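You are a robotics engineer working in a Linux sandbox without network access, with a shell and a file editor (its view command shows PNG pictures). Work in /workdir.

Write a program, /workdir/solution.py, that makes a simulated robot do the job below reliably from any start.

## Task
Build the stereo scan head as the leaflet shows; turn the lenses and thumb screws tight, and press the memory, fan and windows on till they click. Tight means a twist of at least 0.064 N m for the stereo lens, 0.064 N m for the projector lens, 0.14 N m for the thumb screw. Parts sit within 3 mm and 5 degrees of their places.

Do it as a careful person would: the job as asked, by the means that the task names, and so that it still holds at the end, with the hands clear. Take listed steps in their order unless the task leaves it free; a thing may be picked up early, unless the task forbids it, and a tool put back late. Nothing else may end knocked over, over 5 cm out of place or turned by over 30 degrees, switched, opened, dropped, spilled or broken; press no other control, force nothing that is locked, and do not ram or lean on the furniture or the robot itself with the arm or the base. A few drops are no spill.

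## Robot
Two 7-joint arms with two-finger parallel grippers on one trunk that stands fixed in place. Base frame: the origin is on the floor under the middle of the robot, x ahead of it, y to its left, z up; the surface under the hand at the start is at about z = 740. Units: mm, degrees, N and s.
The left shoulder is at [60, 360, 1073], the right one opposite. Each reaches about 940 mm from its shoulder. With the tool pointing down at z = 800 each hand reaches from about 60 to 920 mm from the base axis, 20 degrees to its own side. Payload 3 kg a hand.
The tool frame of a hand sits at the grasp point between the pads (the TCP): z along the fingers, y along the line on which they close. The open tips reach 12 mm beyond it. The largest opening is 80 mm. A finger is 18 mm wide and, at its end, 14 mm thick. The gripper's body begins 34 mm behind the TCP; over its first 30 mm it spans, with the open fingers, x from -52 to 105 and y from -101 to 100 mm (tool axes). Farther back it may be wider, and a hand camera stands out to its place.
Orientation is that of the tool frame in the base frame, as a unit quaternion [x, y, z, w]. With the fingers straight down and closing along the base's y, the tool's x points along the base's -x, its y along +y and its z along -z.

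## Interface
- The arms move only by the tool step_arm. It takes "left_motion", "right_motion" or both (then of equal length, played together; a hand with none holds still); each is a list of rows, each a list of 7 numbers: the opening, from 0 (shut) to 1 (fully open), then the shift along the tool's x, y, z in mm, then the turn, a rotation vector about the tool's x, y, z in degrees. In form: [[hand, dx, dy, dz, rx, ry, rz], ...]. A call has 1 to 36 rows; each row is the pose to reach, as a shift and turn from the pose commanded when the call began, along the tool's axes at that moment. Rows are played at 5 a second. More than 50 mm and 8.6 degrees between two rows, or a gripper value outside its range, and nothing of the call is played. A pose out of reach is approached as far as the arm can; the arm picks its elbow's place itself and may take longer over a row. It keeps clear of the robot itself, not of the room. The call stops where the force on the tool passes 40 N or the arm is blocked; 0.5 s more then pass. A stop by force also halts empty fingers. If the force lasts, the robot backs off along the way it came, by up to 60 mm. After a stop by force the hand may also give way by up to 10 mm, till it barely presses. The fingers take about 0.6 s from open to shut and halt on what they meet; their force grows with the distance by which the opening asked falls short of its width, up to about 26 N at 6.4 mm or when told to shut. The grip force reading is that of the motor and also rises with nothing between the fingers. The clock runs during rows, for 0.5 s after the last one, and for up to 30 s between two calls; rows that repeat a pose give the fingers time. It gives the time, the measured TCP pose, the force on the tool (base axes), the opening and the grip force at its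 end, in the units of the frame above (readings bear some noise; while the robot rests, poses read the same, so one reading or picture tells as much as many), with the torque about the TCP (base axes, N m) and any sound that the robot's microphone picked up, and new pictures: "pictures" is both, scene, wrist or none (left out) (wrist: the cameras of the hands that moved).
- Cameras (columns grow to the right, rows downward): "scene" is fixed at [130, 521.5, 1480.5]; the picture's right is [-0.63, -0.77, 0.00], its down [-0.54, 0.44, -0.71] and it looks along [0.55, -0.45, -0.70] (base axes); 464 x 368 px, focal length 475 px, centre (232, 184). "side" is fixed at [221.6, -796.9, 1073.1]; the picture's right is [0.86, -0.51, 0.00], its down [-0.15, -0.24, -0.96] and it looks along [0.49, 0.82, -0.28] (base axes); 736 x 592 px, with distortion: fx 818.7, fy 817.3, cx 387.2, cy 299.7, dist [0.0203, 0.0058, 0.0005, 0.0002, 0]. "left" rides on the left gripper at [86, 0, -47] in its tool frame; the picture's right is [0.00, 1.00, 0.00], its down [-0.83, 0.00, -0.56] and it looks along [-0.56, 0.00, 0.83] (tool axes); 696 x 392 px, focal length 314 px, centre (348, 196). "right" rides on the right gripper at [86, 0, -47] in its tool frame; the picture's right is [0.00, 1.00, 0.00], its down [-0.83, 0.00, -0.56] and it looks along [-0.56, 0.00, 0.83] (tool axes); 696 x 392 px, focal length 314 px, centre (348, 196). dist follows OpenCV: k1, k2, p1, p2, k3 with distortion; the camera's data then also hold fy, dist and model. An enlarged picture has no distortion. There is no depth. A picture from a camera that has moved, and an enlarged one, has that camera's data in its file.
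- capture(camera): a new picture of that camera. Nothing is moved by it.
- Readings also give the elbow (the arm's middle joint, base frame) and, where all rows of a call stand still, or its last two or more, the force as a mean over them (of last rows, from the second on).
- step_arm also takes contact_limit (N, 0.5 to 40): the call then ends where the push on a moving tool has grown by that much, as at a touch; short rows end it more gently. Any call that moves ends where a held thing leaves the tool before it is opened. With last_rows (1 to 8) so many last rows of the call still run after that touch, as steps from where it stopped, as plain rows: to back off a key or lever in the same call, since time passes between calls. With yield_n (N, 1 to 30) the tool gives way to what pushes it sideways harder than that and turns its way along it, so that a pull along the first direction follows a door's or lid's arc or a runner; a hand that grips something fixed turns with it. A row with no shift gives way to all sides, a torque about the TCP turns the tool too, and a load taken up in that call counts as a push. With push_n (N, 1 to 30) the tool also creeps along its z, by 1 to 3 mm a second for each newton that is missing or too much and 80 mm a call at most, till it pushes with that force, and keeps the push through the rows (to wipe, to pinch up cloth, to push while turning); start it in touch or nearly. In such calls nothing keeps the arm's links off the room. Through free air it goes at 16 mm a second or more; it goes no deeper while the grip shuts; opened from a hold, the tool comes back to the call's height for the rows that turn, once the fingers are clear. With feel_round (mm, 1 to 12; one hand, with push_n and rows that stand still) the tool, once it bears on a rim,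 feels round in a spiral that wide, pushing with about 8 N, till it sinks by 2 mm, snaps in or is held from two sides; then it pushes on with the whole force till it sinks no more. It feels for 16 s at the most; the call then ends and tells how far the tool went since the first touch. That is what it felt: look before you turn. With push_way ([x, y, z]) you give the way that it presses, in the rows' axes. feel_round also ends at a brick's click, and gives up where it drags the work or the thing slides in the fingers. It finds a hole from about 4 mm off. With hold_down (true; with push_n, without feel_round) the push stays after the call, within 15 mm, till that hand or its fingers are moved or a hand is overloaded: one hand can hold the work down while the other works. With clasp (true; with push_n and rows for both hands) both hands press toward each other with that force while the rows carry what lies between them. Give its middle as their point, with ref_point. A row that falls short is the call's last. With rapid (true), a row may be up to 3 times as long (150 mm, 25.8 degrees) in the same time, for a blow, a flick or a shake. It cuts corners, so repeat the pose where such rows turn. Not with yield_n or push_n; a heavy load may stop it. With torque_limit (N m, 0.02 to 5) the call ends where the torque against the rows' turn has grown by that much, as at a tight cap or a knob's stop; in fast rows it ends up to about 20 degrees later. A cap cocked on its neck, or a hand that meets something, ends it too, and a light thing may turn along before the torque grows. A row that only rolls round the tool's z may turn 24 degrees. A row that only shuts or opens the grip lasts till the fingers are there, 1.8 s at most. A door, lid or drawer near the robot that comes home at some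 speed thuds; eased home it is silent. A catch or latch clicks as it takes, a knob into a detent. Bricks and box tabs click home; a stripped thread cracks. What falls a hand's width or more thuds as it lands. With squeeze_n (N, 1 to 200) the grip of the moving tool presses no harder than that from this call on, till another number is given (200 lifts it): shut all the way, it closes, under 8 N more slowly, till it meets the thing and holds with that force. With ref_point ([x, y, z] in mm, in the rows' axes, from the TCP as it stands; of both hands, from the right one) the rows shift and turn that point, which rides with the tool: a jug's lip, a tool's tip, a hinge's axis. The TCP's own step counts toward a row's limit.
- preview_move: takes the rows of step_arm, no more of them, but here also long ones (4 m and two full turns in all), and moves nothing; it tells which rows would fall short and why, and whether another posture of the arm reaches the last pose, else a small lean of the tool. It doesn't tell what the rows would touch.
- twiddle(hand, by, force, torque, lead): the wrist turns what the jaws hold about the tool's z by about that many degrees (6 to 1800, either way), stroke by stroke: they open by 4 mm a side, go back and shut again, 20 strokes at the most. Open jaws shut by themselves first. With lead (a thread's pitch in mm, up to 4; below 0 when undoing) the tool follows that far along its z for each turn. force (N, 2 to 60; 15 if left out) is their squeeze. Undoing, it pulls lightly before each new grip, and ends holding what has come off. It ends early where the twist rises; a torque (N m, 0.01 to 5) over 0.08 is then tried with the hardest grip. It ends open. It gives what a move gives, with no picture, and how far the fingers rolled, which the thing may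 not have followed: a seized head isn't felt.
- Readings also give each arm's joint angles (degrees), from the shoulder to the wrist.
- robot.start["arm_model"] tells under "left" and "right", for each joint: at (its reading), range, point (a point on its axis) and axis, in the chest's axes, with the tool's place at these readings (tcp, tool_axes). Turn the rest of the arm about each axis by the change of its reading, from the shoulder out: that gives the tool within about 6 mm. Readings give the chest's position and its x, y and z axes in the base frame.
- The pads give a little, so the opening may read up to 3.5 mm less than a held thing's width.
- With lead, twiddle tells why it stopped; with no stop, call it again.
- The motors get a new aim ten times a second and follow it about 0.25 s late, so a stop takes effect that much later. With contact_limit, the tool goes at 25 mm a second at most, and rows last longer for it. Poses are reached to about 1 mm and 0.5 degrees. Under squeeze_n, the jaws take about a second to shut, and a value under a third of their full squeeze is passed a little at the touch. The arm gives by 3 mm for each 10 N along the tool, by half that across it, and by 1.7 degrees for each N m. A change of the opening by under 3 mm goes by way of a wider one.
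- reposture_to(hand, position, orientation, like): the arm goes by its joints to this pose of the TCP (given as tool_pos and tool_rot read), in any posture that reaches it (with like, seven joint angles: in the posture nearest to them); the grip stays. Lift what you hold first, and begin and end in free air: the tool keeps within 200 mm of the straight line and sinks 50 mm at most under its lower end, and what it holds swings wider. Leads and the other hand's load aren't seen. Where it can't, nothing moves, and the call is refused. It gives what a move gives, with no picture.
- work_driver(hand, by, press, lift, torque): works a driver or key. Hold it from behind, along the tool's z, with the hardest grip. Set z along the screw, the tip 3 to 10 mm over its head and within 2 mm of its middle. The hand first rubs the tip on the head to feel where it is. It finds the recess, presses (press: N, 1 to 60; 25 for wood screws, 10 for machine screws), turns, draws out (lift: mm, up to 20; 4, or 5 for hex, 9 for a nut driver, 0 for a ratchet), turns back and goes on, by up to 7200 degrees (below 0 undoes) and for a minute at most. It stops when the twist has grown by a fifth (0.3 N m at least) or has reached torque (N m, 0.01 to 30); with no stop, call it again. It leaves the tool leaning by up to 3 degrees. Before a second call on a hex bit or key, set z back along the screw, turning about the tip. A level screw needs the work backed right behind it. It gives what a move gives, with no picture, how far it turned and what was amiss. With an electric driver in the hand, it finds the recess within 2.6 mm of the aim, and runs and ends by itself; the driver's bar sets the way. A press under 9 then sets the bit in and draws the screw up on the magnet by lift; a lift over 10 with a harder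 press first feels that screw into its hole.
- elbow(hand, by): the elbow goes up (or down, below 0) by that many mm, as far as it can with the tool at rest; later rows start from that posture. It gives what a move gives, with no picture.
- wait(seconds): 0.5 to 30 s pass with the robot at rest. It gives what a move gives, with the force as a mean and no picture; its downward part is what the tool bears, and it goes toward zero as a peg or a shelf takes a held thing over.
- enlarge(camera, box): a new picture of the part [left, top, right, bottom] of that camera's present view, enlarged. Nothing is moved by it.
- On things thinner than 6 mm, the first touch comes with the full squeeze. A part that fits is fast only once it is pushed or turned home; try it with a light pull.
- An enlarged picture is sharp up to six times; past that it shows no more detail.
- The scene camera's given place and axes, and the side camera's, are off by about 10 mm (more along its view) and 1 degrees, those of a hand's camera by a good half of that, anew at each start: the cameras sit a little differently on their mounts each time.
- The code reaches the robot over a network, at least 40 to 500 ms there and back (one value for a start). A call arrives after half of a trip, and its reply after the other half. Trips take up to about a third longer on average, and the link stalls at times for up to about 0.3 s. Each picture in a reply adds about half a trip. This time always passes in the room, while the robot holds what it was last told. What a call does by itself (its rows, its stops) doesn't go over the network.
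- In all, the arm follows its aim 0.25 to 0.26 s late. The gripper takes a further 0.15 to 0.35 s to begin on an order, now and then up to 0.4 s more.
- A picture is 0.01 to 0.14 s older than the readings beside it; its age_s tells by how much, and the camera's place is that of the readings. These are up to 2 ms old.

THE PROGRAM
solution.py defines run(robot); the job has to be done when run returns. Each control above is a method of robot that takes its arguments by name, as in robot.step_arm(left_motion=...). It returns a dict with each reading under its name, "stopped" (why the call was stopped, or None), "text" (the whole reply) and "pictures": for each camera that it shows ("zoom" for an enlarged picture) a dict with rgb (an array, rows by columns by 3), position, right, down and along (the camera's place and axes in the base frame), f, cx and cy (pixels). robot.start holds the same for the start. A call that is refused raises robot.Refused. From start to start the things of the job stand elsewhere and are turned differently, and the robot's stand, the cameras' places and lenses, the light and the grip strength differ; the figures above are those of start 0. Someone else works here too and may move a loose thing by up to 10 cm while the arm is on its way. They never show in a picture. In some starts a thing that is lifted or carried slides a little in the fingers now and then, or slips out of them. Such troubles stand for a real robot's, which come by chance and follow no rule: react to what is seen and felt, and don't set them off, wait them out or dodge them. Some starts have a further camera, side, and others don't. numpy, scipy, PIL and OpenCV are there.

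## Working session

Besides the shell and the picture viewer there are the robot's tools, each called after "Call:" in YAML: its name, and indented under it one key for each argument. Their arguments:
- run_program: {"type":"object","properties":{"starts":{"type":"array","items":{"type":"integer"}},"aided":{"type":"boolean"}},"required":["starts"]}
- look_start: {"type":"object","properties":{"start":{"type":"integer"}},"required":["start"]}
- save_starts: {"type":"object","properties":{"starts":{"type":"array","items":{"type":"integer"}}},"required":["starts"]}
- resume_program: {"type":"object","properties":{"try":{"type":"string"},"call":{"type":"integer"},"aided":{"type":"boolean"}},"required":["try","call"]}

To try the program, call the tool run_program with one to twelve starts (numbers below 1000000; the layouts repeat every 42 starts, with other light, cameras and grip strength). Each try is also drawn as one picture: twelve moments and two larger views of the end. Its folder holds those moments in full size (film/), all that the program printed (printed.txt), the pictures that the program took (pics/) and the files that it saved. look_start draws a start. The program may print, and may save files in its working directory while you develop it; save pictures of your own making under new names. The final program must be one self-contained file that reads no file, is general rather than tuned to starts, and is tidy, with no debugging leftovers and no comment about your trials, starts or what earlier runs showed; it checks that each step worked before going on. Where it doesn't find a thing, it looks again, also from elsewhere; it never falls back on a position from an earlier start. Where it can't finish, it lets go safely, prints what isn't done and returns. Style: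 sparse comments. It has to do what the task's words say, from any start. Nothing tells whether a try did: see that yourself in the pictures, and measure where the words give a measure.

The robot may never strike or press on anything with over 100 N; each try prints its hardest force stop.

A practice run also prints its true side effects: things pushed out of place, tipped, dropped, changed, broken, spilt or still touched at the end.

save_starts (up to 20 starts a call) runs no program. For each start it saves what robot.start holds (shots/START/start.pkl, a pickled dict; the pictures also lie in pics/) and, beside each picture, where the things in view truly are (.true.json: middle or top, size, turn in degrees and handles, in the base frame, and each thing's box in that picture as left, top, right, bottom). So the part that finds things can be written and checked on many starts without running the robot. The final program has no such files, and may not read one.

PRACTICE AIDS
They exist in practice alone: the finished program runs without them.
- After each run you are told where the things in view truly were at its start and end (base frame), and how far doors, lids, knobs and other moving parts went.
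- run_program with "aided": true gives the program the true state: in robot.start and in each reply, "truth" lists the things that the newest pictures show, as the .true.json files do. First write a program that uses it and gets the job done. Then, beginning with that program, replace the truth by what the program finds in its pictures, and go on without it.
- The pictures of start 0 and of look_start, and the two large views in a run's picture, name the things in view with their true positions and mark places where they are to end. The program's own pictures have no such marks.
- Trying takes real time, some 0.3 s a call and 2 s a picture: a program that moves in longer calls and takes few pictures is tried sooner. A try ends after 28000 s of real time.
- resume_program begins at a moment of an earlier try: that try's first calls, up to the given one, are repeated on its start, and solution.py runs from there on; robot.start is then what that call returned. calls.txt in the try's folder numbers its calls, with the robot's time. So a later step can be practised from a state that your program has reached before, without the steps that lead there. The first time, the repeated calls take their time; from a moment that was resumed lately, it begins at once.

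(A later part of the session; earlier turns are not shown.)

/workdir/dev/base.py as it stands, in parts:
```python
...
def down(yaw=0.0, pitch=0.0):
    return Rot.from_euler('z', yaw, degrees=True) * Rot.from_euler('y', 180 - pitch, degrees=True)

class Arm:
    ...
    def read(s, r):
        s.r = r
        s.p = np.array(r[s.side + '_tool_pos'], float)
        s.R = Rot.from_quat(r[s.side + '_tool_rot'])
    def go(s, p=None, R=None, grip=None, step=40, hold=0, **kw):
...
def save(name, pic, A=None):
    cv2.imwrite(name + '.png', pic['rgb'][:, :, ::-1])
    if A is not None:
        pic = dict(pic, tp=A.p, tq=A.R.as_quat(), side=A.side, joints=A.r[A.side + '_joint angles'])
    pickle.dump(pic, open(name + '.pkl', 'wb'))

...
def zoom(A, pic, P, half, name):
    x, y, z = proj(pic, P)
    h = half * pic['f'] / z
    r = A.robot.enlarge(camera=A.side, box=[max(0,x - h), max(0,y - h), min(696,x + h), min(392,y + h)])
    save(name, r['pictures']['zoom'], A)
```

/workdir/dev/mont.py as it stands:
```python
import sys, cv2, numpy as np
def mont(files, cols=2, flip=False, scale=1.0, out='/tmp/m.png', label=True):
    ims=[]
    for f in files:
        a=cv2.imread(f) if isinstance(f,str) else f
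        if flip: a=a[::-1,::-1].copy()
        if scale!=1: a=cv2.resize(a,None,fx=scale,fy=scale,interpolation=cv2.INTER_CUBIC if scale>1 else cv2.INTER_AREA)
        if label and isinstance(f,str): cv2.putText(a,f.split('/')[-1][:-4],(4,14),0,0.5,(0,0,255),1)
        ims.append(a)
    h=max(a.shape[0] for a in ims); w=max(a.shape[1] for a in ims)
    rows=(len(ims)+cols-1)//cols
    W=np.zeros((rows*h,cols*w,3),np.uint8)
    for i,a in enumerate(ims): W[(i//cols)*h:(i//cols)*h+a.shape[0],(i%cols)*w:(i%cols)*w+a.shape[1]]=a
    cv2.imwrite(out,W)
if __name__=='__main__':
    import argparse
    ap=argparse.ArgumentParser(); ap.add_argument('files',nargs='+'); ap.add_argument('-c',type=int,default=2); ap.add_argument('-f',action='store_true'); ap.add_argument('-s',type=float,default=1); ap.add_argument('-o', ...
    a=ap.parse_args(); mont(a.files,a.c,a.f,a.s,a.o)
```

Call:
run_program:
  starts: [0]
  aided: true

```text
start 0: the program ran to its end; ended at 210 s after 139 calls; force stops 0; side effects: none; picture: runs/005_start0/film.png
truly, at the start (base frame, mm): scanner chassis middle [696.0, 22.0, 782.0], turned -97.0 degrees; processor board middle [798.0, 235.0, 746.0], turned -90.0 degrees; copper heat sink middle [526.0, 221.0, 750.0], turned -88.0 degrees; camera module middle [567.0, -158.0, 756.0], turned -91.0 degrees; camera module middle [574.0, -298.0, 756.0], turned -72.0 degrees; pattern projector middle [528.0, -381.0, 755.0], turned -105.0 degrees; stripe slide middle [627.0, -261.0, 748.0], turned -71.0 degrees; texture camera middle [815.0, -314.0, 768.0], turned -99.0 degrees; drying cartridge middle [636.0, -391.0, 755.0], turned -91.0 degrees; scanner cover middle [858.0, -14.0, 776.0], turned -99.0 degrees; cooling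 fan middle [674.0, 274.0, 746.0], turned -79.0 degrees; memory module middle [874.0, 284.0, 770.0], turned -98.0 degrees; stereo lens middle [685.0, -259.0, 757.0], turned -107.0 degrees; stereo lens middle [666.0, -332.0, 757.0], turned -110.0 degrees; projector lens middle [781.0, -251.0, 757.0], turned -111.0 degrees; thumb screw middle [884.0, 359.0, 758.0], turned -98.0 degrees
truly, at the end (base frame, mm): scanner chassis middle [696.0, 22.0, 782.0], turned -97.0 degrees; processor board middle [798.0, 235.0, 746.0], turned -90.0 degrees; copper heat sink middle [526.0, 221.0, 750.0], turned -88.0 degrees; camera module middle [567.0, -158.0, 756.0], turned -91.0 degrees; camera module middle [574.0, -298.0, 756.0], turned -72.0 degrees; pattern projector middle [528.0, -381.0, 755.0], turned -105.0 degrees; stripe slide middle [627.0, -261.0, 748.0], turned -71.0 degrees; texture camera middle [815.0, -314.0, 768.0], turned -99.0 degrees; drying cartridge middle [636.0, -391.0, 755.0], turned -91.0 degrees; scanner cover middle [858.0, -14.0, 776.0], turned -99.0 degrees; cooling fan middle [674.0, 274.0, 746.0], turned -79.0 degrees; memory module middle [874.0, 284.0, 770.0], turned -98.0 degrees; stereo lens middle [685.0, -259.0, 757.0], turned -107.0 degrees; stereo lens middle [666.0, -332.0, 757.0], turned -110.0 degrees; projector lens middle [781.0, -251.0, 757.0], turned -111.0 degrees; thumb screw middle [884.0, 359.0, 758.0], turned -98.0 degrees
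urn about the tool's z of: [150.0, -260.0]"]
None [ 722. -314.  871.] [-0.1  3.9  0. ] [-0.    0.11 -0.11] [4.7, 34.0, -0.4, 100.6, 0.4, 45.5, 4.0] ["right joints allow a turn about the tool's z of: [140.0, -240.0]"]
None [ 543. -391.  858.] [ 2.2 -4.1  2.4] [-0.11 -0.11  0.  ] [-1.6, 11.5, -2.4, 140.2, 1.2, 28.2, -5.0] ["right joints allow a turn about the tool's z of: [130.0, -250.0]"]
None [ 592. -259.  860.] [-4.4  1.3 -2.6] [-0.11 -0.11  0.  ] [9.0, 18.2, 1.8, 130.0, -1.0, 31.7, 11.6] ["right joints allow a turn about the tool's z of: [150.0, -260.0]"]
None [ 573. -332.  860.] [ 1.  -0.9  1.5] [ 0.11  0.11 -0.11] [3.2, 14.9, -0.2, 134.5, -0.1, 30.7, 3.0] ["right joints allow a turn about the tool's z of: [160.0, -250.0]"]
None [ 688. -251.  860.] [ 2.7 -1.5  0.3] [ 0.11  0.11 -0.11] [8.5, 31.5, 1.3, 106.8, -1.1, 41.8, 10.3] ["right joints allow a turn about the tool's z of: [140.0, -250.0]"]
None [ 567. -177.  859.] [ 0.3  2.1 -1.7] [ 0.08 -0.24  0.16] [-0.9, 19.8, 20.2, 129.4, -12.2, 32.4, -61.3] ["right joints allow a turn about the tool's z of: [230.0, -180.0]"]
None [ 574. -317.  859.] [-0.9  0.3  1.3] [-0.08  0.08  0.08] [-13.2, 15.8, 17.3, 134.3, -9.2, 30.9, -78.6] ["right joints allow a turn about the tool's z of: [210.0, -160.0]"]
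None [ 528. -400.  858.] [-1.4 -0.1 -3.5] [-0.08  0.08  0.08] [-21.0, 10.5, 15.2, 143.6, -6.3, 26.5, -90.3] ["right joints allow a turn about the tool's z of: [220.0, -160.0]"]
None [ 627. -280.  851.] [ 1.3 -2.4  1.1] [-0.08  0.08  0.08] [-8.8, 24.5, 16.3, 122.0, -11.8, 35.1, -74.1] ["right joints allow a turn about the tool's z of: [240.0, -160.0]"]
None [ 815. -333.  871.] [1.9 0.8 0.4] [ 0.32  0.   -0.  ] [-7.0, 51.9, 13.5, 70.2, -12.4, 59.0, -82.2] ["right joints allow a turn about the tool's z of: [220.0, -140.0]"]
None [ 636. -410.  858.] [-0.2  1.5  2.4] [-0.16  0.   -0.  ] [-19.9, 23.8, 15.0, 121.2, -10.2, 36.2, -87.8] ["right joints allow a turn about the tool's z of: [250.0, -150.0]"]
None [ 685. -278.  860.] [ 1.9  0.6 -0.9] [-0.16  0.   -0.  ] [-7.9, 31.7, 16.3, 108.6, -12.8, 41.6, -74.2] ["right joints allow a turn about the tool's z of: [230.0, -160.0]"]
None [ 666. -351.  860.] [-2.3 -0.7 -1.9] [ 0.32 -0.16 -0.08] [-14.7, 27.6, 15.8, 115.6, -11.6, 38.0, -81.7] ["right joints allow a turn about the tool's z of: [240.0, -150.0]"]
None [ 781. -270.  860.] [-3.   0.   0.8] [ 0.    0.16 -0.  ] [-4.4, 46.1, 14.9, 82.5, -13.6, 53.1, -75.7] ["right joints allow a turn about the tool's z of: [220.0, -150.0]"]
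```

```bash
cd /workdir/runs/005_start0; cat printed.txt | cut -c1-230
```

```text
None [759. 165. 873.] [-0.5 -0.4  2.1] [-0.01 -0.11 -0.  ] [13.5, 44.0, 2.8, 82.4, -2.4, 53.6, 9.9] ["left joints allow a turn about the tool's z of: [240.0, -120.0]"]
None [749.  86. 873.] [0.5 0.8 0.1] [-0.01 -0.11 -0.  ] [19.1, 47.6, 3.4, 76.4, -3.0, 56.0, 16.1] ["left joints allow a turn about the tool's z of: [240.0, -120.0]"]
None [738.  -3. 873.] [-3.1 -3.  -0.4] [-0.01 -0.11 -0.  ] [25.9, 53.9, 4.0, 65.1, -3.7, 61.1, 23.1] ["left joints allow a turn about the tool's z of: [250.0, -110.0]"]
None [730. -73. 873.] [ 2.4 -0.2 -2.4] [-0.09  0.35 -0.  ] [31.0, 66.6, 4.2, 42.0, -3.9, 71.9, 26.9] ["left joints allow a turn about the tool's z of: [240.0, -100.0]"]
None [ 722. -132.  873.] [ 5.  39.2 -0.8] [ 0.11 -0.01 -0.  ] [32.8, 71.4, 4.1, 33.2, -3.9, 75.4, 28.1] ['left hand out of reach, approached as far as the arm can: row 1 (row 1: the arm is stretched; short by 8.0 mm and 0.0 degree
None [636. 181. 873.] [-1.8 -0.1  0. ] [0.01 0.11 0.11] [14.6, 24.8, 2.8, 116.0, -1.9, 39.4, 11.6] ["left joints allow a turn about the tool's z of: [250.0, -140.0]"]
None [626. 101. 873.] [ 1.7  0.6 -0.6] [ 0.01  0.23 -0.  ] [20.5, 28.0, 4.2, 110.7, -3.0, 41.5, 19.4] ["left joints allow a turn about the tool's z of: [260.0, -130.0]"]
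None [615.  12. 873.] [ 0.1 -0.1  3.1] [-0.01 -0.11 -0.12] [28.8, 32.1, 3.6, 103.1, -2.7, 44.7, 26.9] ["left joints allow a turn about the tool's z of: [260.0, -120.0]"]
None [607. -58. 873.] [ 1.   2.5 -2.9] [-0.01 -0.11 -0.12] [33.5, 37.8, 4.3, 94.3, -3.6, 47.9, 32.4] ["left joints allow a turn about the tool's z of: [270.0, -110.0]"]
None [ 599. -117.  873.] [ 0.4 -2.4  0.4] [-0.01 -0.11 -0.12] [37.9, 43.6, 4.8, 83.5, -4.2, 53.0, 37.0] ["left joints allow a turn about the tool's z of: [270.0, -100.0]"]
None [713. 162. 873.] [ 0.  -2.5 -1.2] [0.   0.   0.06] [1.5, 38.5, 18.1, 95.1, -15.0, 48.8, -71.3] ["left joints allow a turn about the tool's z of: [150.0, -220.0]"]
None [703.  82. 873.] [ 0.1  2.9 -0.9] [0.   0.   0.06] [7.8, 41.3, 18.6, 90.2, -15.8, 51.1, -65.1] ["left joints allow a turn about the tool's z of: [160.0, -210.0]"]
None [692.  -7. 873.] [-1.8 -1.   1.3] [0.   0.   0.06] [16.1, 46.9, 18.9, 80.2, -16.7, 55.7, -58.2] ["left joints allow a turn about the tool's z of: [160.0, -200.0]"]
None [684. -76. 873.] [ 0.7  1.7 -0.1] [0.   0.   0.06] [22.7, 53.8, 18.7, 67.8, -17.2, 61.0, -54.6] ["left joints allow a turn about the tool's z of: [160.0, -190.0]"]
None [ 677. -136.  873.] [ 0.7 -2.5  0.3] [ 0.16 -0.01 -0.03] [30.2, 64.0, 18.2, 48.6, -17.3, 69.6, -52.4] ["left joints allow a turn about the tool's z of: [160.0, -180.0]"]
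None [705. 172. 873.] [3.2 1.7 0.6] [-0.23  0.01 -0.  ] [14.7, 35.3, 1.6, 97.9, -1.6, 46.8, 10.1] ["left joints allow a turn about the tool's z of: [240.0, -140.0]"]
None [715. 180. 873.] [-2.8 -0.6 -0.4] [0.01 0.16 0.13] [28.0, 36.8, -14.4, 96.9, 11.9, 47.7, 91.2] ["left joints allow a turn about the tool's z of: [330.0, -50.0]"]
None [706. 100. 873.] [ 2.9  2.9 -0.9] [0.01 0.16 0.13] [32.6, 40.1, -13.2, 91.1, 11.3, 50.1, 97.9] ["left joints allow a turn about the tool's z of: [340.0, -40.0]"]
None [695.  11. 873.] [-0.9 -2.6  1.4] [ 0.24 -0.1  -0.35] [38.5, 44.7, -12.2, 82.4, 10.3, 53.9, 106.9] ["left joints allow a turn about the tool's z of: [340.0, -20.0]"]
None [686. -58. 873.] [-0.2 -1.2 -0.3] [-0.24  0.1  -0.03] [41.3, 50.9, -11.0, 71.2, 10.2, 59.0, 112.0] ["left joints allow a turn about the tool's z of: [340.0, -10.0]"]
None [ 679. -118.  873.] [-0.   0.9  0.4] [-0.01 -0.16 -0.03] [43.5, 58.4, -10.4, 57.4, 9.6, 65.1, 116.9] ["left joints allow a turn about the tool's z of: [340.0, 0.0]"]
None [847. 235. 849.] [-1.   0.  -3.4] [0.11 0.23 0.34] [8.6, 66.1, 0.9, 46.7, -0.7, 67.4, 8.9] ["left joints allow a turn about the tool's z of: [230.0, -120.0]"]
None [575. 221. 853.] [ 0.8 -2.9  2.4] [-0.11 -0.23 -0.23] [13.4, 18.1, 1.9, 130.8, -1.4, 31.0, 16.6] ["left joints allow a turn about the tool's z of: [260.0, -140.0]"]
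None [723. 274. 849.] [ 1.8  0.4 -0.6] [0.   0.   0.23] [6.9, 37.1, 0.5, 99.0, -0.5, 43.8, 7.5] ["left joints allow a turn about the tool's z of: [240.0, -140.0]"]
None [895. 322. 863.] [-29.3  -9.3  -3.5] [0.   0.   0.23] [3.3, 76.9, 0.2, 25.0, -0.2, 78.2, 3.2] ['left hand out of reach, approached as far as the arm can: row 5 (row 5: the arm is stretched; short by 30.0 mm and 0.0 degrees)',
None [561. 320. 848.] [-0.6  0.5  0. ] [-0.    0.   -0.34] [4.9, 15.1, -0.4, 137.1, 0.2, 27.7, 4.7] ["left joints allow a turn about the tool's z of: [250.0, -150.0]"]
None [656. 358. 848.] [ 0.  -0.6 -1.3] [0.   0.11 0.23] [1.3, 27.1, -1.1, 117.2, 0.9, 35.9, -0.5] ["left joints allow a turn about the tool's z of: [240.0, -150.0]"]
None [791. 400. 848.] [-0.9  1.1 -0.1] [-0.   -0.11 -0.34] [-2.1, 47.7, -1.4, 80.1, 1.4, 52.2, -3.7] ["left joints allow a turn about the tool's z of: [230.0, -140.0]"]
None [717. 235. 849.] [-1.1  2.8  1.6] [ 0.   -0.23  0.  ] [10.3, 36.5, 0.2, 99.9, -0.2, 43.5, 10.6] ["left joints allow a turn about the tool's z of: [250.0, -140.0]"]
None [445. 221. 853.] [0.1 0.4 1.2] [ 0.23  0.23 -0.  ] [16.3, 2.9, 3.4, 154.5, 0.1, 22.7, 19.6] ["left joints allow a turn about the tool's z of: [230.0, -100.0]"]
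None [593. 274. 849.] [ 0.4 -4.   1.9] [-0.23  0.11  0.11] [10.0, 19.5, -0.4, 129.1, -0.2, 31.5, 9.7] ["left joints allow a turn about the tool's z of: [260.0, -150.0]"]
None [798. 322. 863.] [-1.8  2.7 -3.5] [0.11 0.   0.11] [3.5, 47.9, -1.1, 77.8, 1.0, 54.3, 2.1] ["left joints allow a turn about the tool's z of: [230.0, -130.0]"]
None [464. 320. 848.] [ 3.4 -0.4  1.1] [0.   0.11 0.11] [6.1, 3.9, -0.5, 154.5, 0.2, 21.7, 5.3] ["left joints allow a turn about the tool's z of: [210.0, -110.0]"]
None [559. 358. 848.] [-0.7 -1.6 -1.2] [-0.    0.   -0.34] [2.7, 14.9, -2.1, 137.8, 1.2, 27.3, -0.2] ["left joints allow a turn about the tool's z of: [250.0, -160.0]"]
None [694. 400. 848.] [0.7 0.8 4.5] [ 0.   -0.11  0.11] [-1.3, 31.8, -2.5, 107.9, 2.0, 40.2, -5.1] ["left joints allow a turn about the tool's z of: [240.0, -150.0]"]
None [798. 254. 849.] [-1.6  0.2 -3. ] [-0.16  0.    0.  ] [-2.5, 51.4, 14.9, 75.4, -14.3, 54.8, -74.8] ["left joints allow a turn about the tool's z of: [150.0, -220.0]"]
None [526. 240. 853.] [ 0.6 -2.2  1.8] [0. 0. 0.] [-7.7, 12.7, 21.1, 140.9, -9.8, 27.6, -68.3] ["left joints allow a turn about the tool's z of: [170.0, -200.0]"]
None [674. 293. 849.] [-0.2 -0.7 -0.6] [0. 0. 0.] [-9.5, 30.8, 16.3, 112.0, -13.2, 38.9, -75.0] ["left joints allow a turn about the tool's z of: [160.0, -240.0]"]
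None [879. 341. 863.] [-12.4   0.6  -1.7] [0.16 0.   0.  ] [-2.4, 75.2, 12.8, 28.5, -12.6, 77.1, -86.2] ['left hand out of reach, approached as far as the arm can: row 6 (row 6: the arm is stretched; short by 12.0 mm and 0.0 degre
None [545. 339. 848.] [ 1.1 -3.3 -1.6] [0. 0. 0.] [-20.3, 14.7, 21.7, 139.9, -11.9, 26.9, -78.6] ["left joints allow a turn about the tool's z of: [160.0, -210.0]"]
None [640. 377. 848.] [-0.8  0.9  2.9] [0. 0. 0.] [-20.7, 25.7, 18.7, 120.7, -13.9, 35.5, -82.3] ["left joints allow a turn about the tool's z of: [150.0, -250.0]"]
None [775. 419. 848.] [0.8 1.6 0.5] [0. 0. 0.] [-17.5, 46.5, 16.1, 84.2, -14.9, 51.4, -86.8] ["left joints allow a turn about the tool's z of: [140.0, -230.0]"]
None [ 616. -158.  859.] [ 1.6 -0.4 -5.7] [0.11 0.11 0.11] [14.9, 25.9, 5.1, 118.0, -3.9, 36.4, 22.6] ["right joints allow a turn about the tool's z of: [130.0, -260.0]"]
None [ 623. -298.  859.] [0.6 2.9 1.9] [0.11 0.11 0.11] [4.0, 21.6, 2.5, 123.7, -1.9, 34.9, 8.0] ["right joints allow a turn about the tool's z of: [150.0, -250.0]"]
None [ 577. -381.  858.] [-4.7  0.1  0.8] [ 0.11 -0.11 -0.  ] [-2.8, 14.9, 0.5, 135.2, -0.4, 29.9, -2.0] ["right joints allow a turn about the tool's z of: [160.0, -250.0]"]
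None [ 676. -261.  851.] [ 2.2 -3.2  2.8] [ 0.11 -0.11 -0.  ] [6.3, 30.1, 2.7, 110.6, -2.3, 39.3, 10.3] ["right joints allow a turn about the tool's z of: [140.0, -250.0]"]
None [ 864. -314.  871.] [-2.2  1.7  1.6] [-0.34 -0.11 -0.11] [2.6, 67.6, 1.8, 40.1, -1.4, 72.3, 3.6] ["right joints allow a turn about the tool's z of: [120.0, -220.0]"]
None [ 685. -391.  858.] [ 0.7  2.  -3.6] [ 0.11  0.23 -0.23] [-3.6, 30.2, 1.0, 110.1, -1.0, 39.8, -2.1] ["right joints allow a turn about the tool's z of: [150.0, -240.0]"]
None [ 734. -259.  860.] [ 4.1 -1.3  0. ] [-0.11  0.    0.46] [6.1, 38.3, 2.6, 94.9, -2.1, 46.8, 10.0] ["right joints allow a turn about the tool's z of: [130.0, -240.0]"]
None [ 715. -332.  860.] [1.1 1.4 2.4] [-0.11  0.11 -0.11] [0.8, 33.6, 1.9, 102.7, -1.4, 43.7, 3.3] ["right joints allow a turn about the tool's z of: [140.0, -240.0]"]
None [ 830. -251.  860.] [-1.2 -2.  -0.4] [ 0.23 -0.23 -0.11] [6.7, 57.0, 2.1, 61.4, -2.3, 61.5, 8.8] ["right joints allow a turn about the tool's z of: [120.0, -230.0]"]
None [ 474. -158.  859.] [-1.4 -2.7 -2.6] [ 0.23  0.11 -0.  ] [18.5, 8.6, 6.9, 145.5, -2.7, 26.2, 27.7] ["right joints allow a turn about the tool's z of: [90.0, -280.0]"]
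None [ 481. -298.  859.] [-0.5  2.5  6.7] [-0.    0.   -0.23] [8.3, 2.9, 0.4, 151.7, 0.0, 25.3, 8.5] ["right joints allow a turn about the tool's z of: [110.0, -220.0]"]
None [ 435. -381.  858.] [ 0.4 -0.3 -2.9] [-0.11 -0.11  0.23] [2.0, -1.6, -5.4, 160.7, -0.1, 20.9, -3.0] ["right joints allow a turn about the tool's z of: [120.0, -200.0]"]
None [ 534. -261.  851.] [-1.3  1.5 -2.1] [0.   0.11 0.  ] [10.6, 12.8, 1.3, 140.7, -0.5, 26.6, 12.3] ["right joints allow a turn about the tool's z of: [150.0, -260.0]"]
None [ 722. -314.  871.] [-0.1  3.9  0. ] [-0.    0.11 -0.11] [4.7, 34.0, -0.4, 100.6, 0.4, 45.5, 4.0] ["right joints allow a turn about the tool's z of: [140.0, -240.0]"]
None [ 543. -391.  858.] [ 2.2 -4.1  2.4] [-0.11 -0.11  0.  ] [-1.6, 11.5, -2.4, 140.2, 1.2, 28.2, -5.0] ["right joints allow a turn about the tool's z of: [130.0, -250.0]"]
None [ 592. -259.  860.] [-4.4  1.3 -2.6] [-0.11 -0.11  0.  ] [9.0, 18.2, 1.8, 130.0, -1.0, 31.7, 11.6] ["right joints allow a turn about the tool's z of: [150.0, -260.0]"]
None [ 573. -332.  860.] [ 1.  -0.9  1.5] [ 0.11  0.11 -0.11] [3.2, 14.9, -0.2, 134.5, -0.1, 30.7, 3.0] ["right joints allow a turn about the tool's z of: [160.0, -250.0]"]
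None [ 688. -251.  860.] [ 2.7 -1.5  0.3] [ 0.11  0.11 -0.11] [8.5, 31.5, 1.3, 106.8, -1.1, 41.8, 10.3] ["right joints allow a turn about the tool's z of: [140.0, -250.0]"]
None [ 567. -177.  859.] [ 0.3  2.1 -1.7] [ 0.08 -0.24  0.16] [-0.9, 19.8, 20.2, 129.4, -12.2, 32.4, -61.3] ["right joints allow a turn about the tool's z of: [230.0, -180.0]"]
None [ 574. -317.  859.] [-0.9  0.3  1.3] [-0.08  0.08  0.08] [-13.2, 15.8, 17.3, 134.3, -9.2, 30.9, -78.6] ["right joints allow a turn about the tool's z of: [210.0, -160.0]"]
None [ 528. -400.  858.] [-1.4 -0.1 -3.5] [-0.08  0.08  0.08] [-21.0, 10.5, 15.2, 143.6, -6.3, 26.5, -90.3] ["right joints allow a turn about the tool's z of: [220.0, -160.0]"]
None [ 627. -280.  851.] [ 1.3 -2.4  1.1] [-0.08  0.08  0.08] [-8.8, 24.5, 16.3, 122.0, -11.8, 35.1, -74.1] ["right joints allow a turn about the tool's z of: [240.0, -160.0]"]
None [ 815. -333.  871.] [1.9 0.8 0.4] [ 0.32  0.   -0.  ] [-7.0, 51.9, 13.5, 70.2, -12.4, 59.0, -82.2] ["right joints allow a turn about the tool's z of: [220.0, -140.0]"]
None [ 636. -410.  858.] [-0.2  1.5  2.4] [-0.16  0.   -0.  ] [-19.9, 23.8, 15.0, 121.2, -10.2, 36.2, -87.8] ["right joints allow a turn about the tool's z of: [250.0, -150.0]"]
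None [ 685. -278.  860.] [ 1.9  0.6 -0.9] [-0.16  0.   -0.  ] [-7.9, 31.7, 16.3, 108.6, -12.8, 41.6, -74.2] ["right joints allow a turn about the tool's z of: [230.0, -160.0]"]
None [ 666. -351.  860.] [-2.3 -0.7 -1.9] [ 0.32 -0.16 -0.08] [-14.7, 27.6, 15.8, 115.6, -11.6, 38.0, -81.7] ["right joints allow a turn about the tool's z of: [240.0, -150.0]"]
None [ 781. -270.  860.] [-3.   0.   0.8] [ 0.    0.16 -0.  ] [-4.4, 46.1, 14.9, 82.5, -13.6, 53.1, -75.7] ["right joints allow a turn about the tool's z of: [220.0, -150.0]"]
```

```bash
cd /workdir; python3 -c "
import glob,pickle,numpy as np
from scipy.spatial.transform import Rotation as Rot
np.set_printoptions(precision=2,suppress=True)
for side in ('left','right'):
  O=[]
  for f in sorted(glob.glob('runs/005_start0/*.pkl')):
    p=pickle.load(open(f,'rb'))
    if p['side']!=side or 'z_' in f: continue
    R=Rot.from_quat(p['tq']); C=np.array([p['right'],p['down'],p['along']]).T
    O.append(np.r_[R.inv().apply(p['position']-p['tp']),(R.inv()*Rot.from_matrix(C)).as_euler('xyz',degrees=True)])
  O=np.array(O); print(side,O.mean(0),O.std(0))
for s in range(6):
    st=pickle.load(open(f'shots/{s}/start.pkl','rb'))
    print([Rot.from_quat(st[a+'_tool_rot']).inv().apply(st['pictures'][a]['position']-st[a+'_tool_pos']) for a in ('left','right')], np.array(st['arm_model']['left']['tcp'])+st['chest position']-st['left_tool_pos'])
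"; cd runs/005_start0; python3 ../../dev/mont.py -f chz_a0.png chz_b0.png chz_a1.png chz_b1.png chz_a2.png chz_b2.png chz_a3.png chz_b3.png
```

```text
left [ 86.02   0.14 -48.36 -34.24   0.02  90.02] [0.22 0.31 0.18 0.04 0.05 0.04]
right [ 85.93   0.01 -47.54 -34.25  -0.02  90.01] [0.16 0.16 0.17 0.04 0.05 0.04]
[array([ 86.3,   0.4, -48.6]), array([ 85.8,  -0.1, -47.8])] [0.1 0.5 0.2]
[array([ 85.1,   0. , -48.8]), array([ 85.9,   0.1, -47.6])] [ 0.1 -0.2  0. ]
[array([ 85.4,   0. , -47.3]), array([ 85.5,  -0.1, -47.6])] [-0.3  0.4  0.1]
[array([ 85.6,  -0.1, -48.7]), array([ 85.6,   0.1, -47.5])] [ 0.   0.5 -0.1]
[array([ 86.5,  -0.1, -48.8]), array([ 85.8,  -0.1, -47.8])] [-0.1  0.2 -0. ]
[array([ 86.2,   0.1, -48.5]), array([ 85.5,  -0.2, -47.4])] [0.  0.3 0. ]
```

View /tmp/m.png

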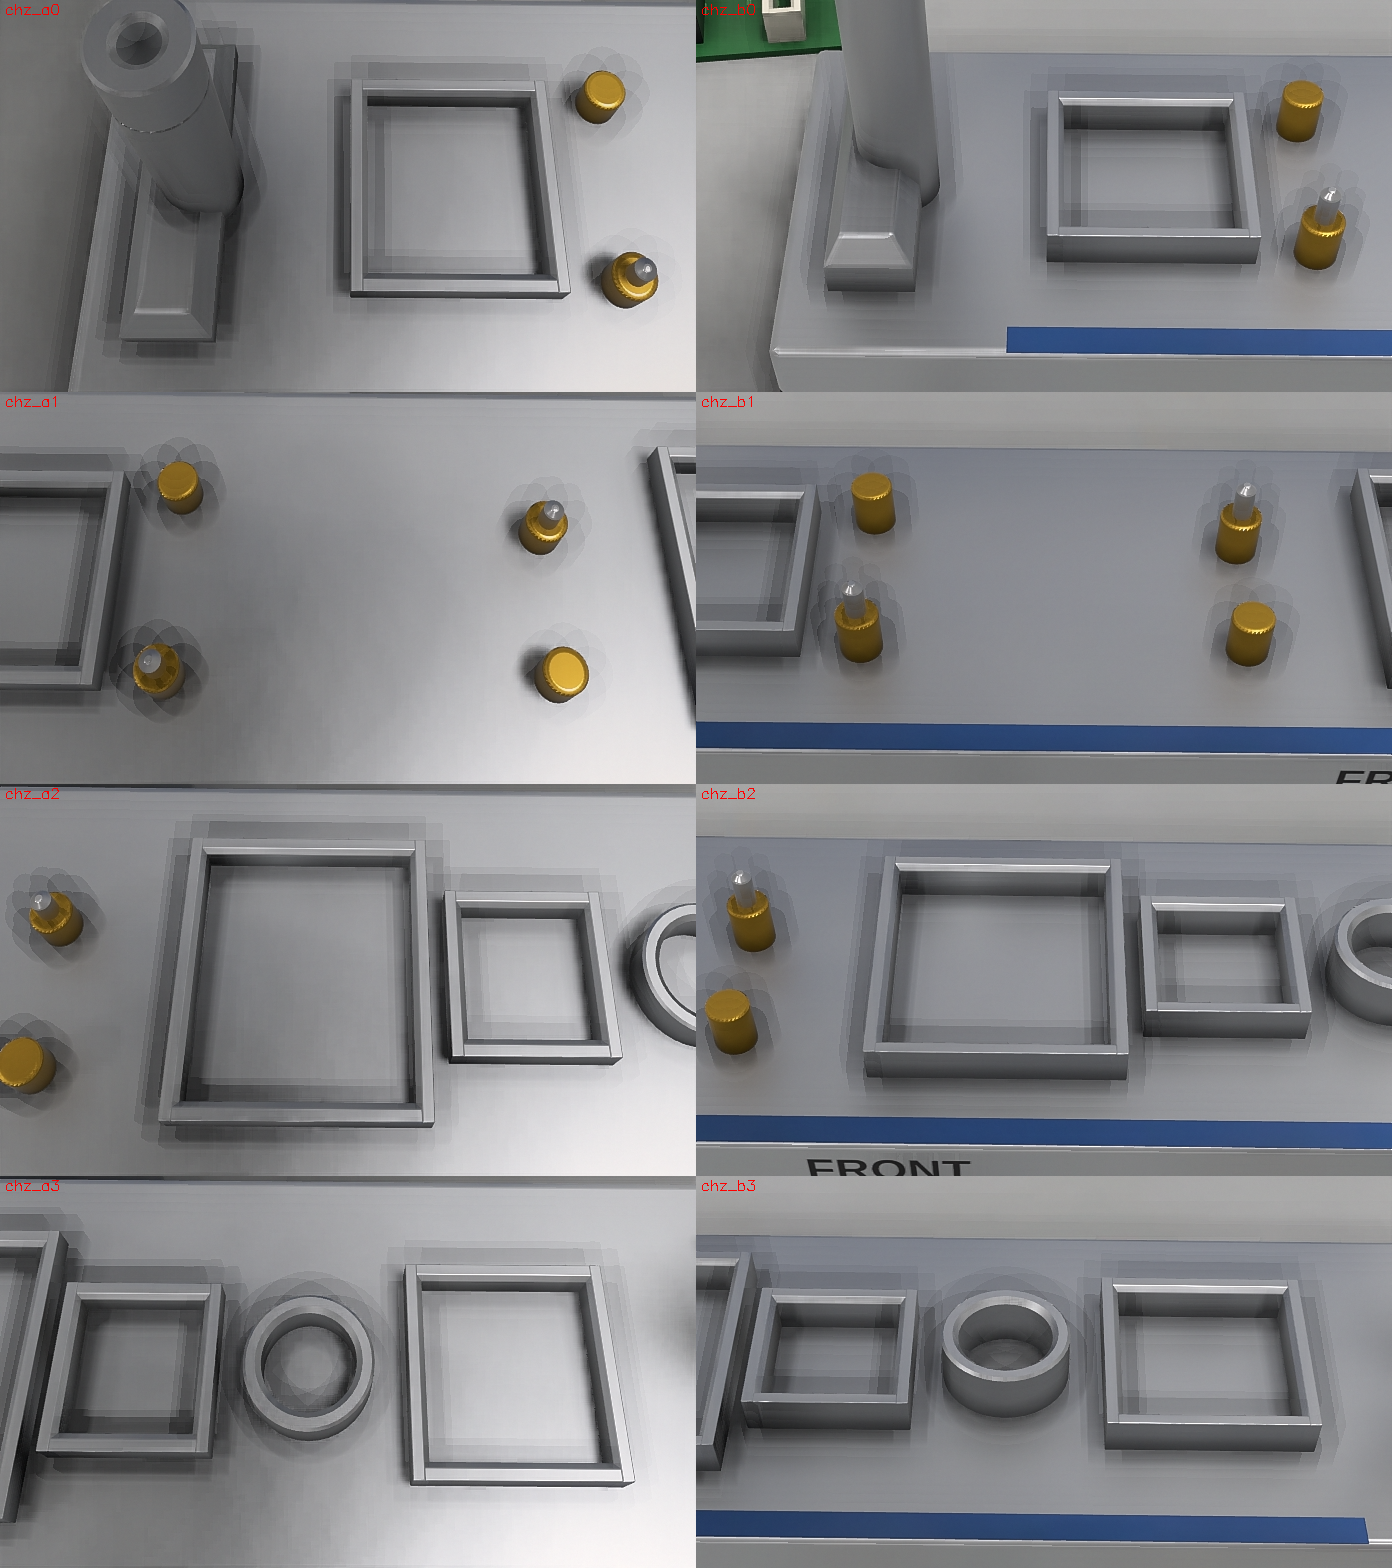

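```bash
cd /workdir/runs/005_start0; python3 ../../dev/mont.py -f boardz_a.png boardz_b.png rackz_b.png rackz_c.png sinkz_b.png fanz_b.png winrz_b.png wingz_b.png; python3 - <<'EOF'
import sys; sys.path.insert(0,'/workdir/dev')
from mont import mont
import cv2,glob
ims=[]
for n in ['cameramodule567','patternprojector528','stripeslide627','stereolens685','projectorlens781','texturecamera815','dryingcartridge636']:
    for t in 'ab':
        ims.append(cv2.imread(f'{n}z_{t}.png')[:,170:526])
ims.append(cv2.imread('fanz_a.png')[:,170:526]); ims.append(cv2.imread('winwz_b.png')[:,170:526])
mont(ims,4,True,out='/tmp/m2.png')
EOF
```

```text
(no output)
```

View /tmp/m.png

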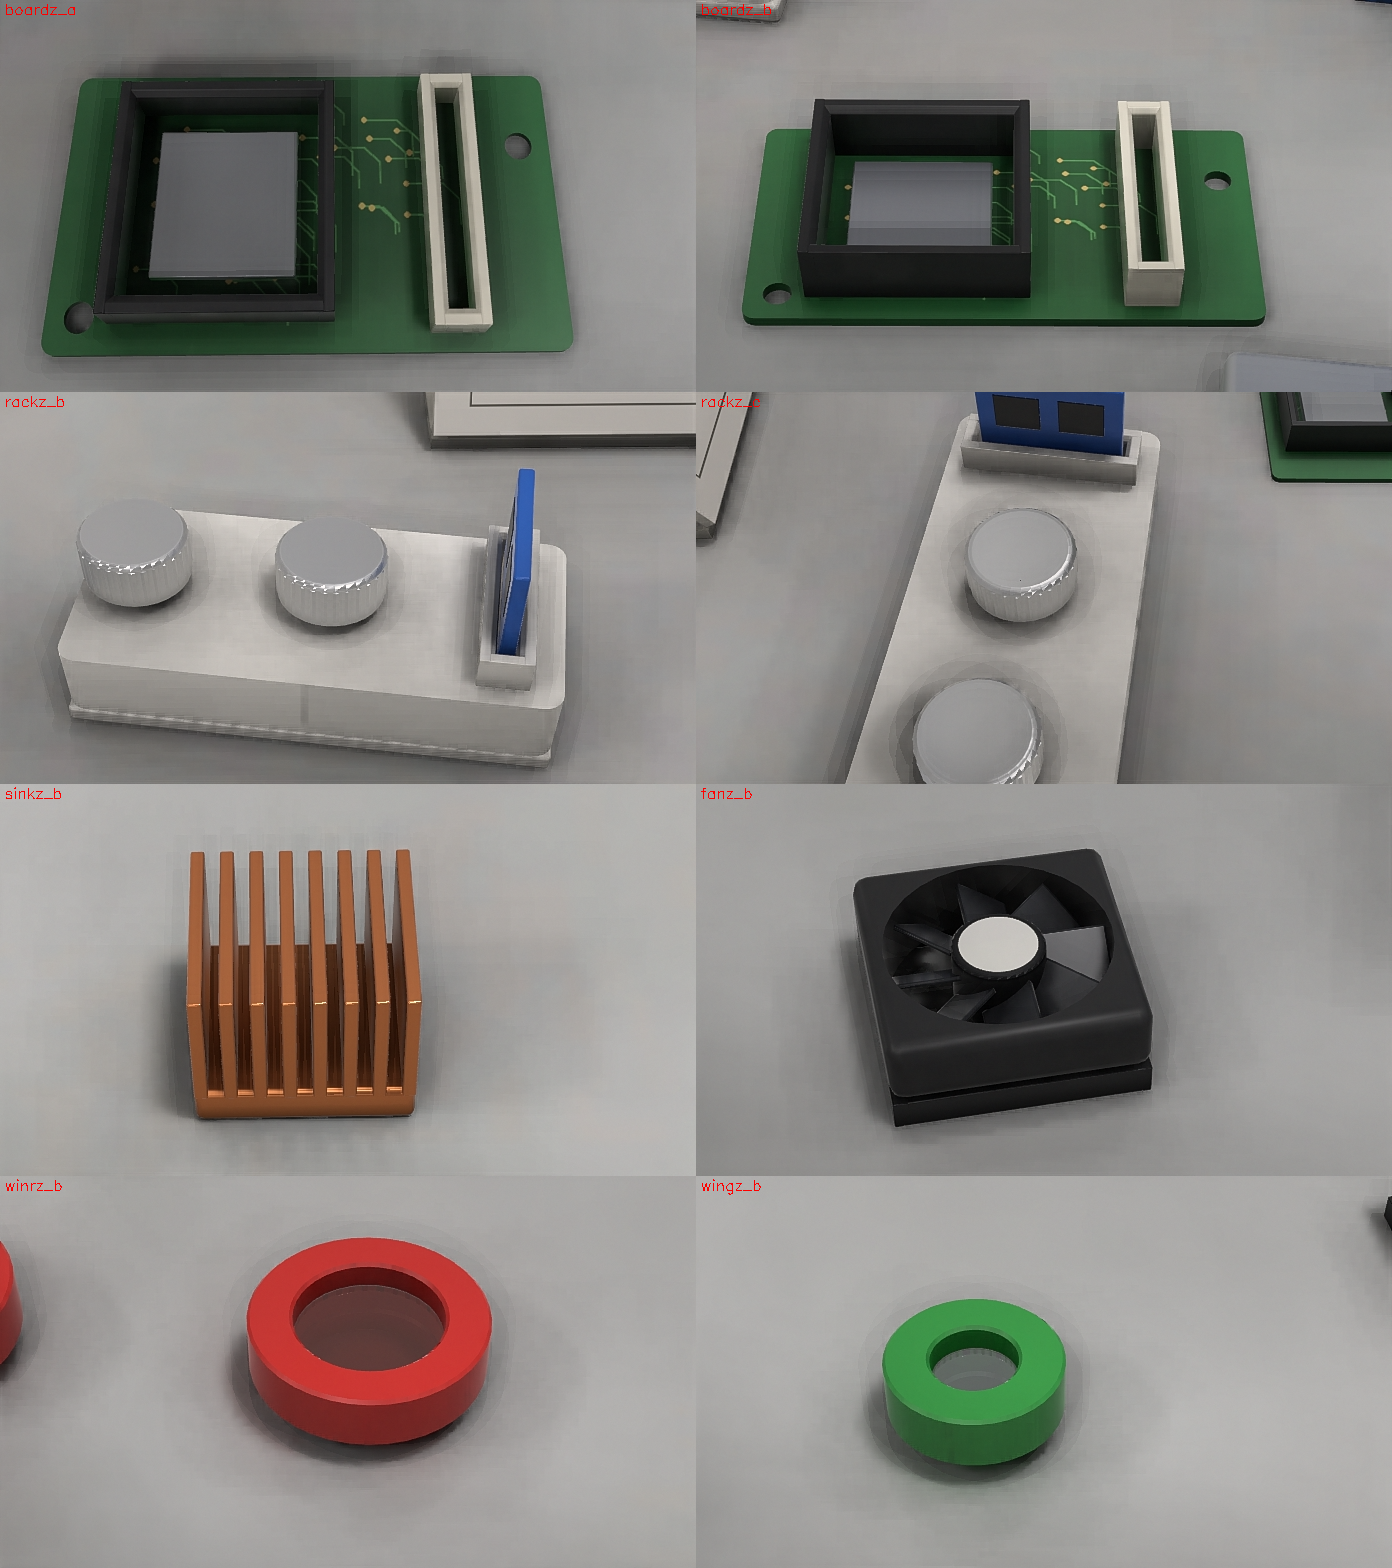

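View /tmp/m2.png

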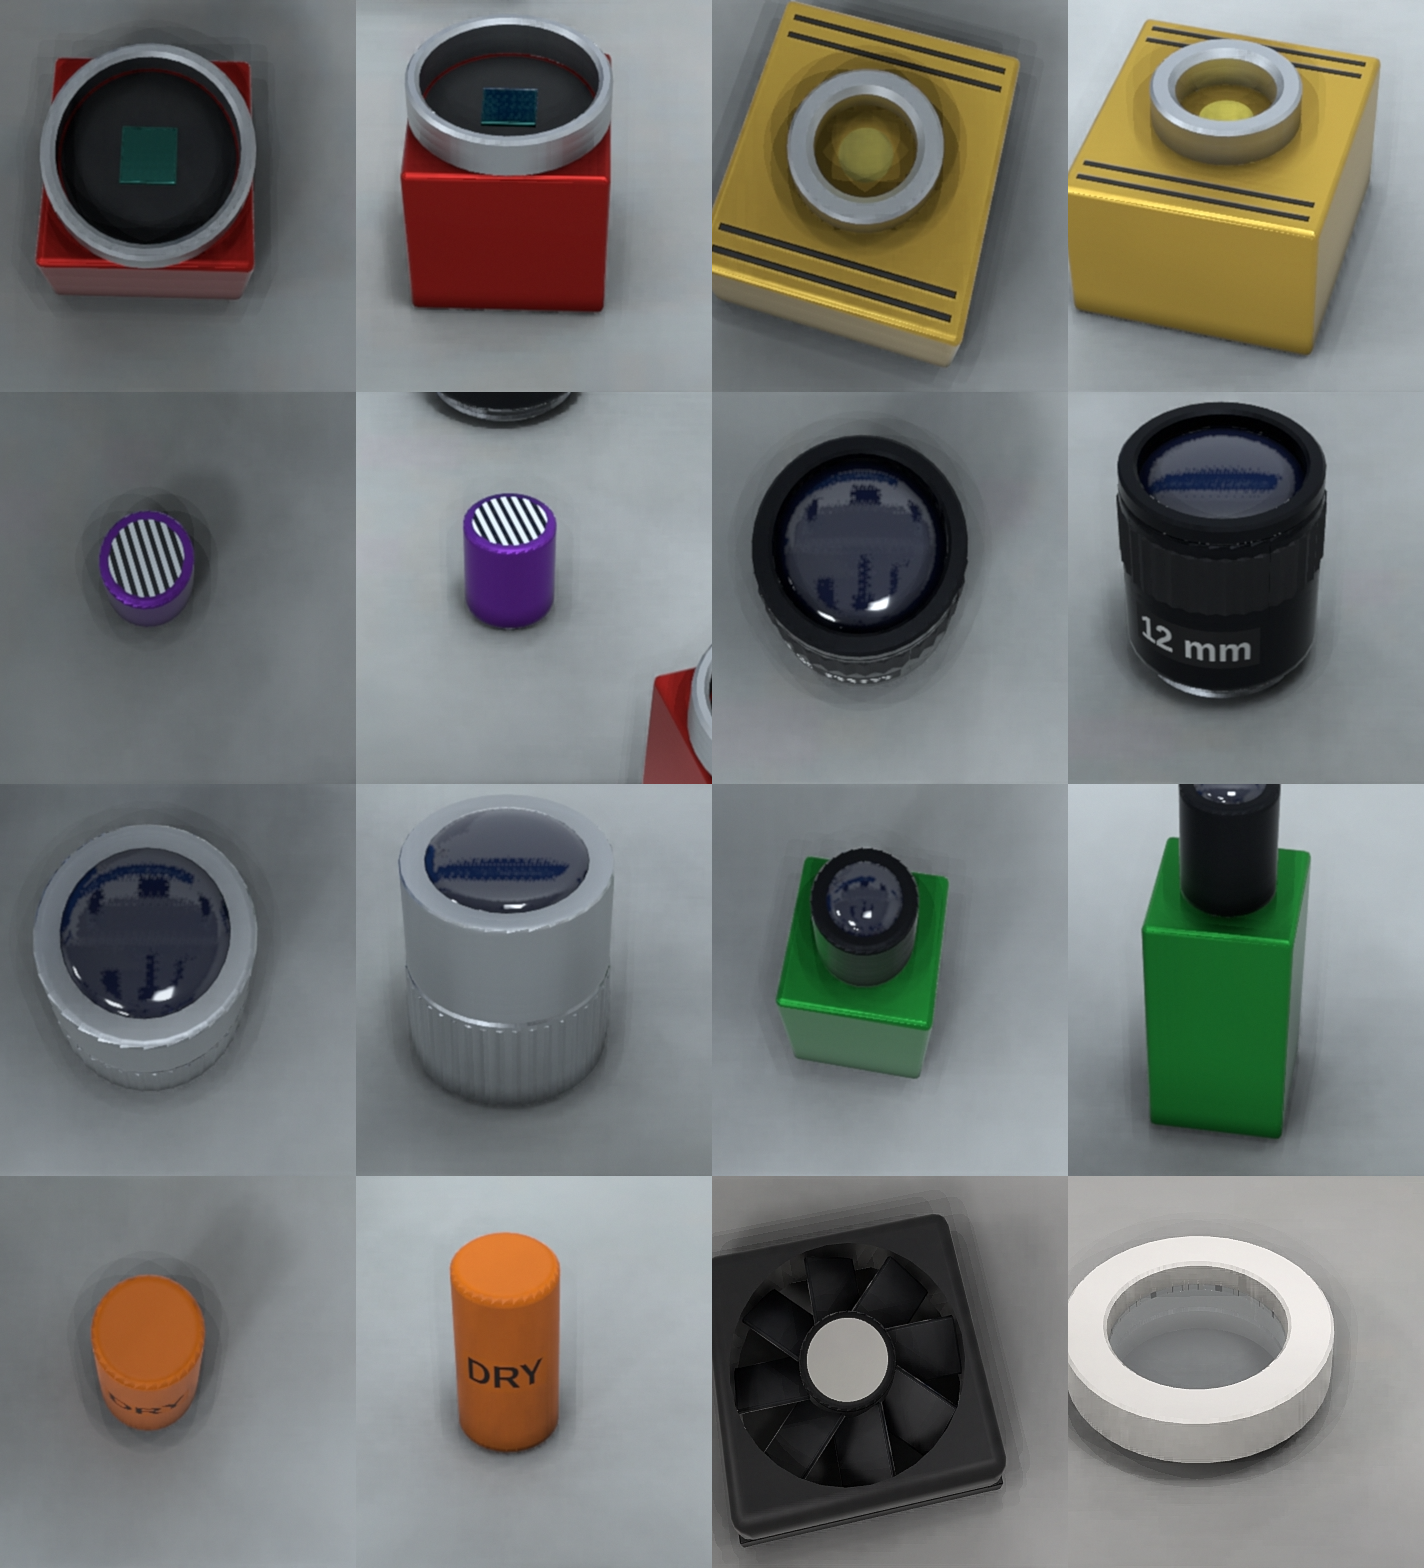

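```bash
cd /workdir
cat dev/base.py > solution.py; cat >> solution.py <<'EOF'

def run(robot):
    np.set_printoptions(precision=1, suppress=True)
    L, Rr = Arm(robot, 'left'), Arm(robot, 'right')
    L.go([600, 100, 900], down(-90), hold=2)
    rng = np.random.default_rng(0)
    for d in (0, 0.5, 2, 5, 10, 20, 50, 120):
        E = []
        for k in range(6):
            v = np.array([0, 0, d * (-1) ** k]) if d >= 5 else np.array([d * (-1) ** k, 0, 0])
            t = L.p + v
            L.go(t, down(-90), hold=1)
            E.append(L.p - t)
        print(d, *E)
    for d in (10, 30):
        E = []
        for k in range(4):
            t = L.p + [0, 0, d * (-1) ** k]
            L.go(t, down(-90), contact_limit=5, step=5)
            E.append(L.p - t)
        print('contact', d, *E)
    for d in (30,):
        E = []
        for k in range(4):
            t = L.p + [0, 0, d * (-1) ** k]
            L.go(t, down(-90), step=3)
            E.append(L.p - t)
        print('slow', d, *E)
    t = L.p.copy(); robot.wait(seconds=2); L.read(robot.wait(seconds=2)); print(L.p - t)
    # fingers seen by the other hand
    L.go([600, 100, 950], down(0), hold=1)
    R = down(90, 50)
    r = Rr.go(np.array([600, 100, 980]) - 230 * R.apply([-0.563, 0, 0.826]) - R.apply([86, 0, -47]), R, hold=2, pictures='wrist')
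    save('f0', r['pictures']['right'], Rr); zoom(Rr, r['pictures']['right'], L.p + [0, 0, 30], 70, 'f0z'); print(L.p, L.R.as_quat())
    L.go(L.p, down(90), grip=0.3, hold=4)
    p = robot.capture(camera='right')['pictures']['right']
    save('f1', p, Rr); zoom(Rr, p, L.p + [0, 0, 30], 70, 'f1z'); zoom(Rr, p, L.p + [0, 0, 10], 30, 'f2z'); print(L.p, L.R.as_quat(), L.r['left_width'])
    save('f3', robot.capture(camera='left')['pictures']['left'], L)
EOF
```

```text
(no output)
```

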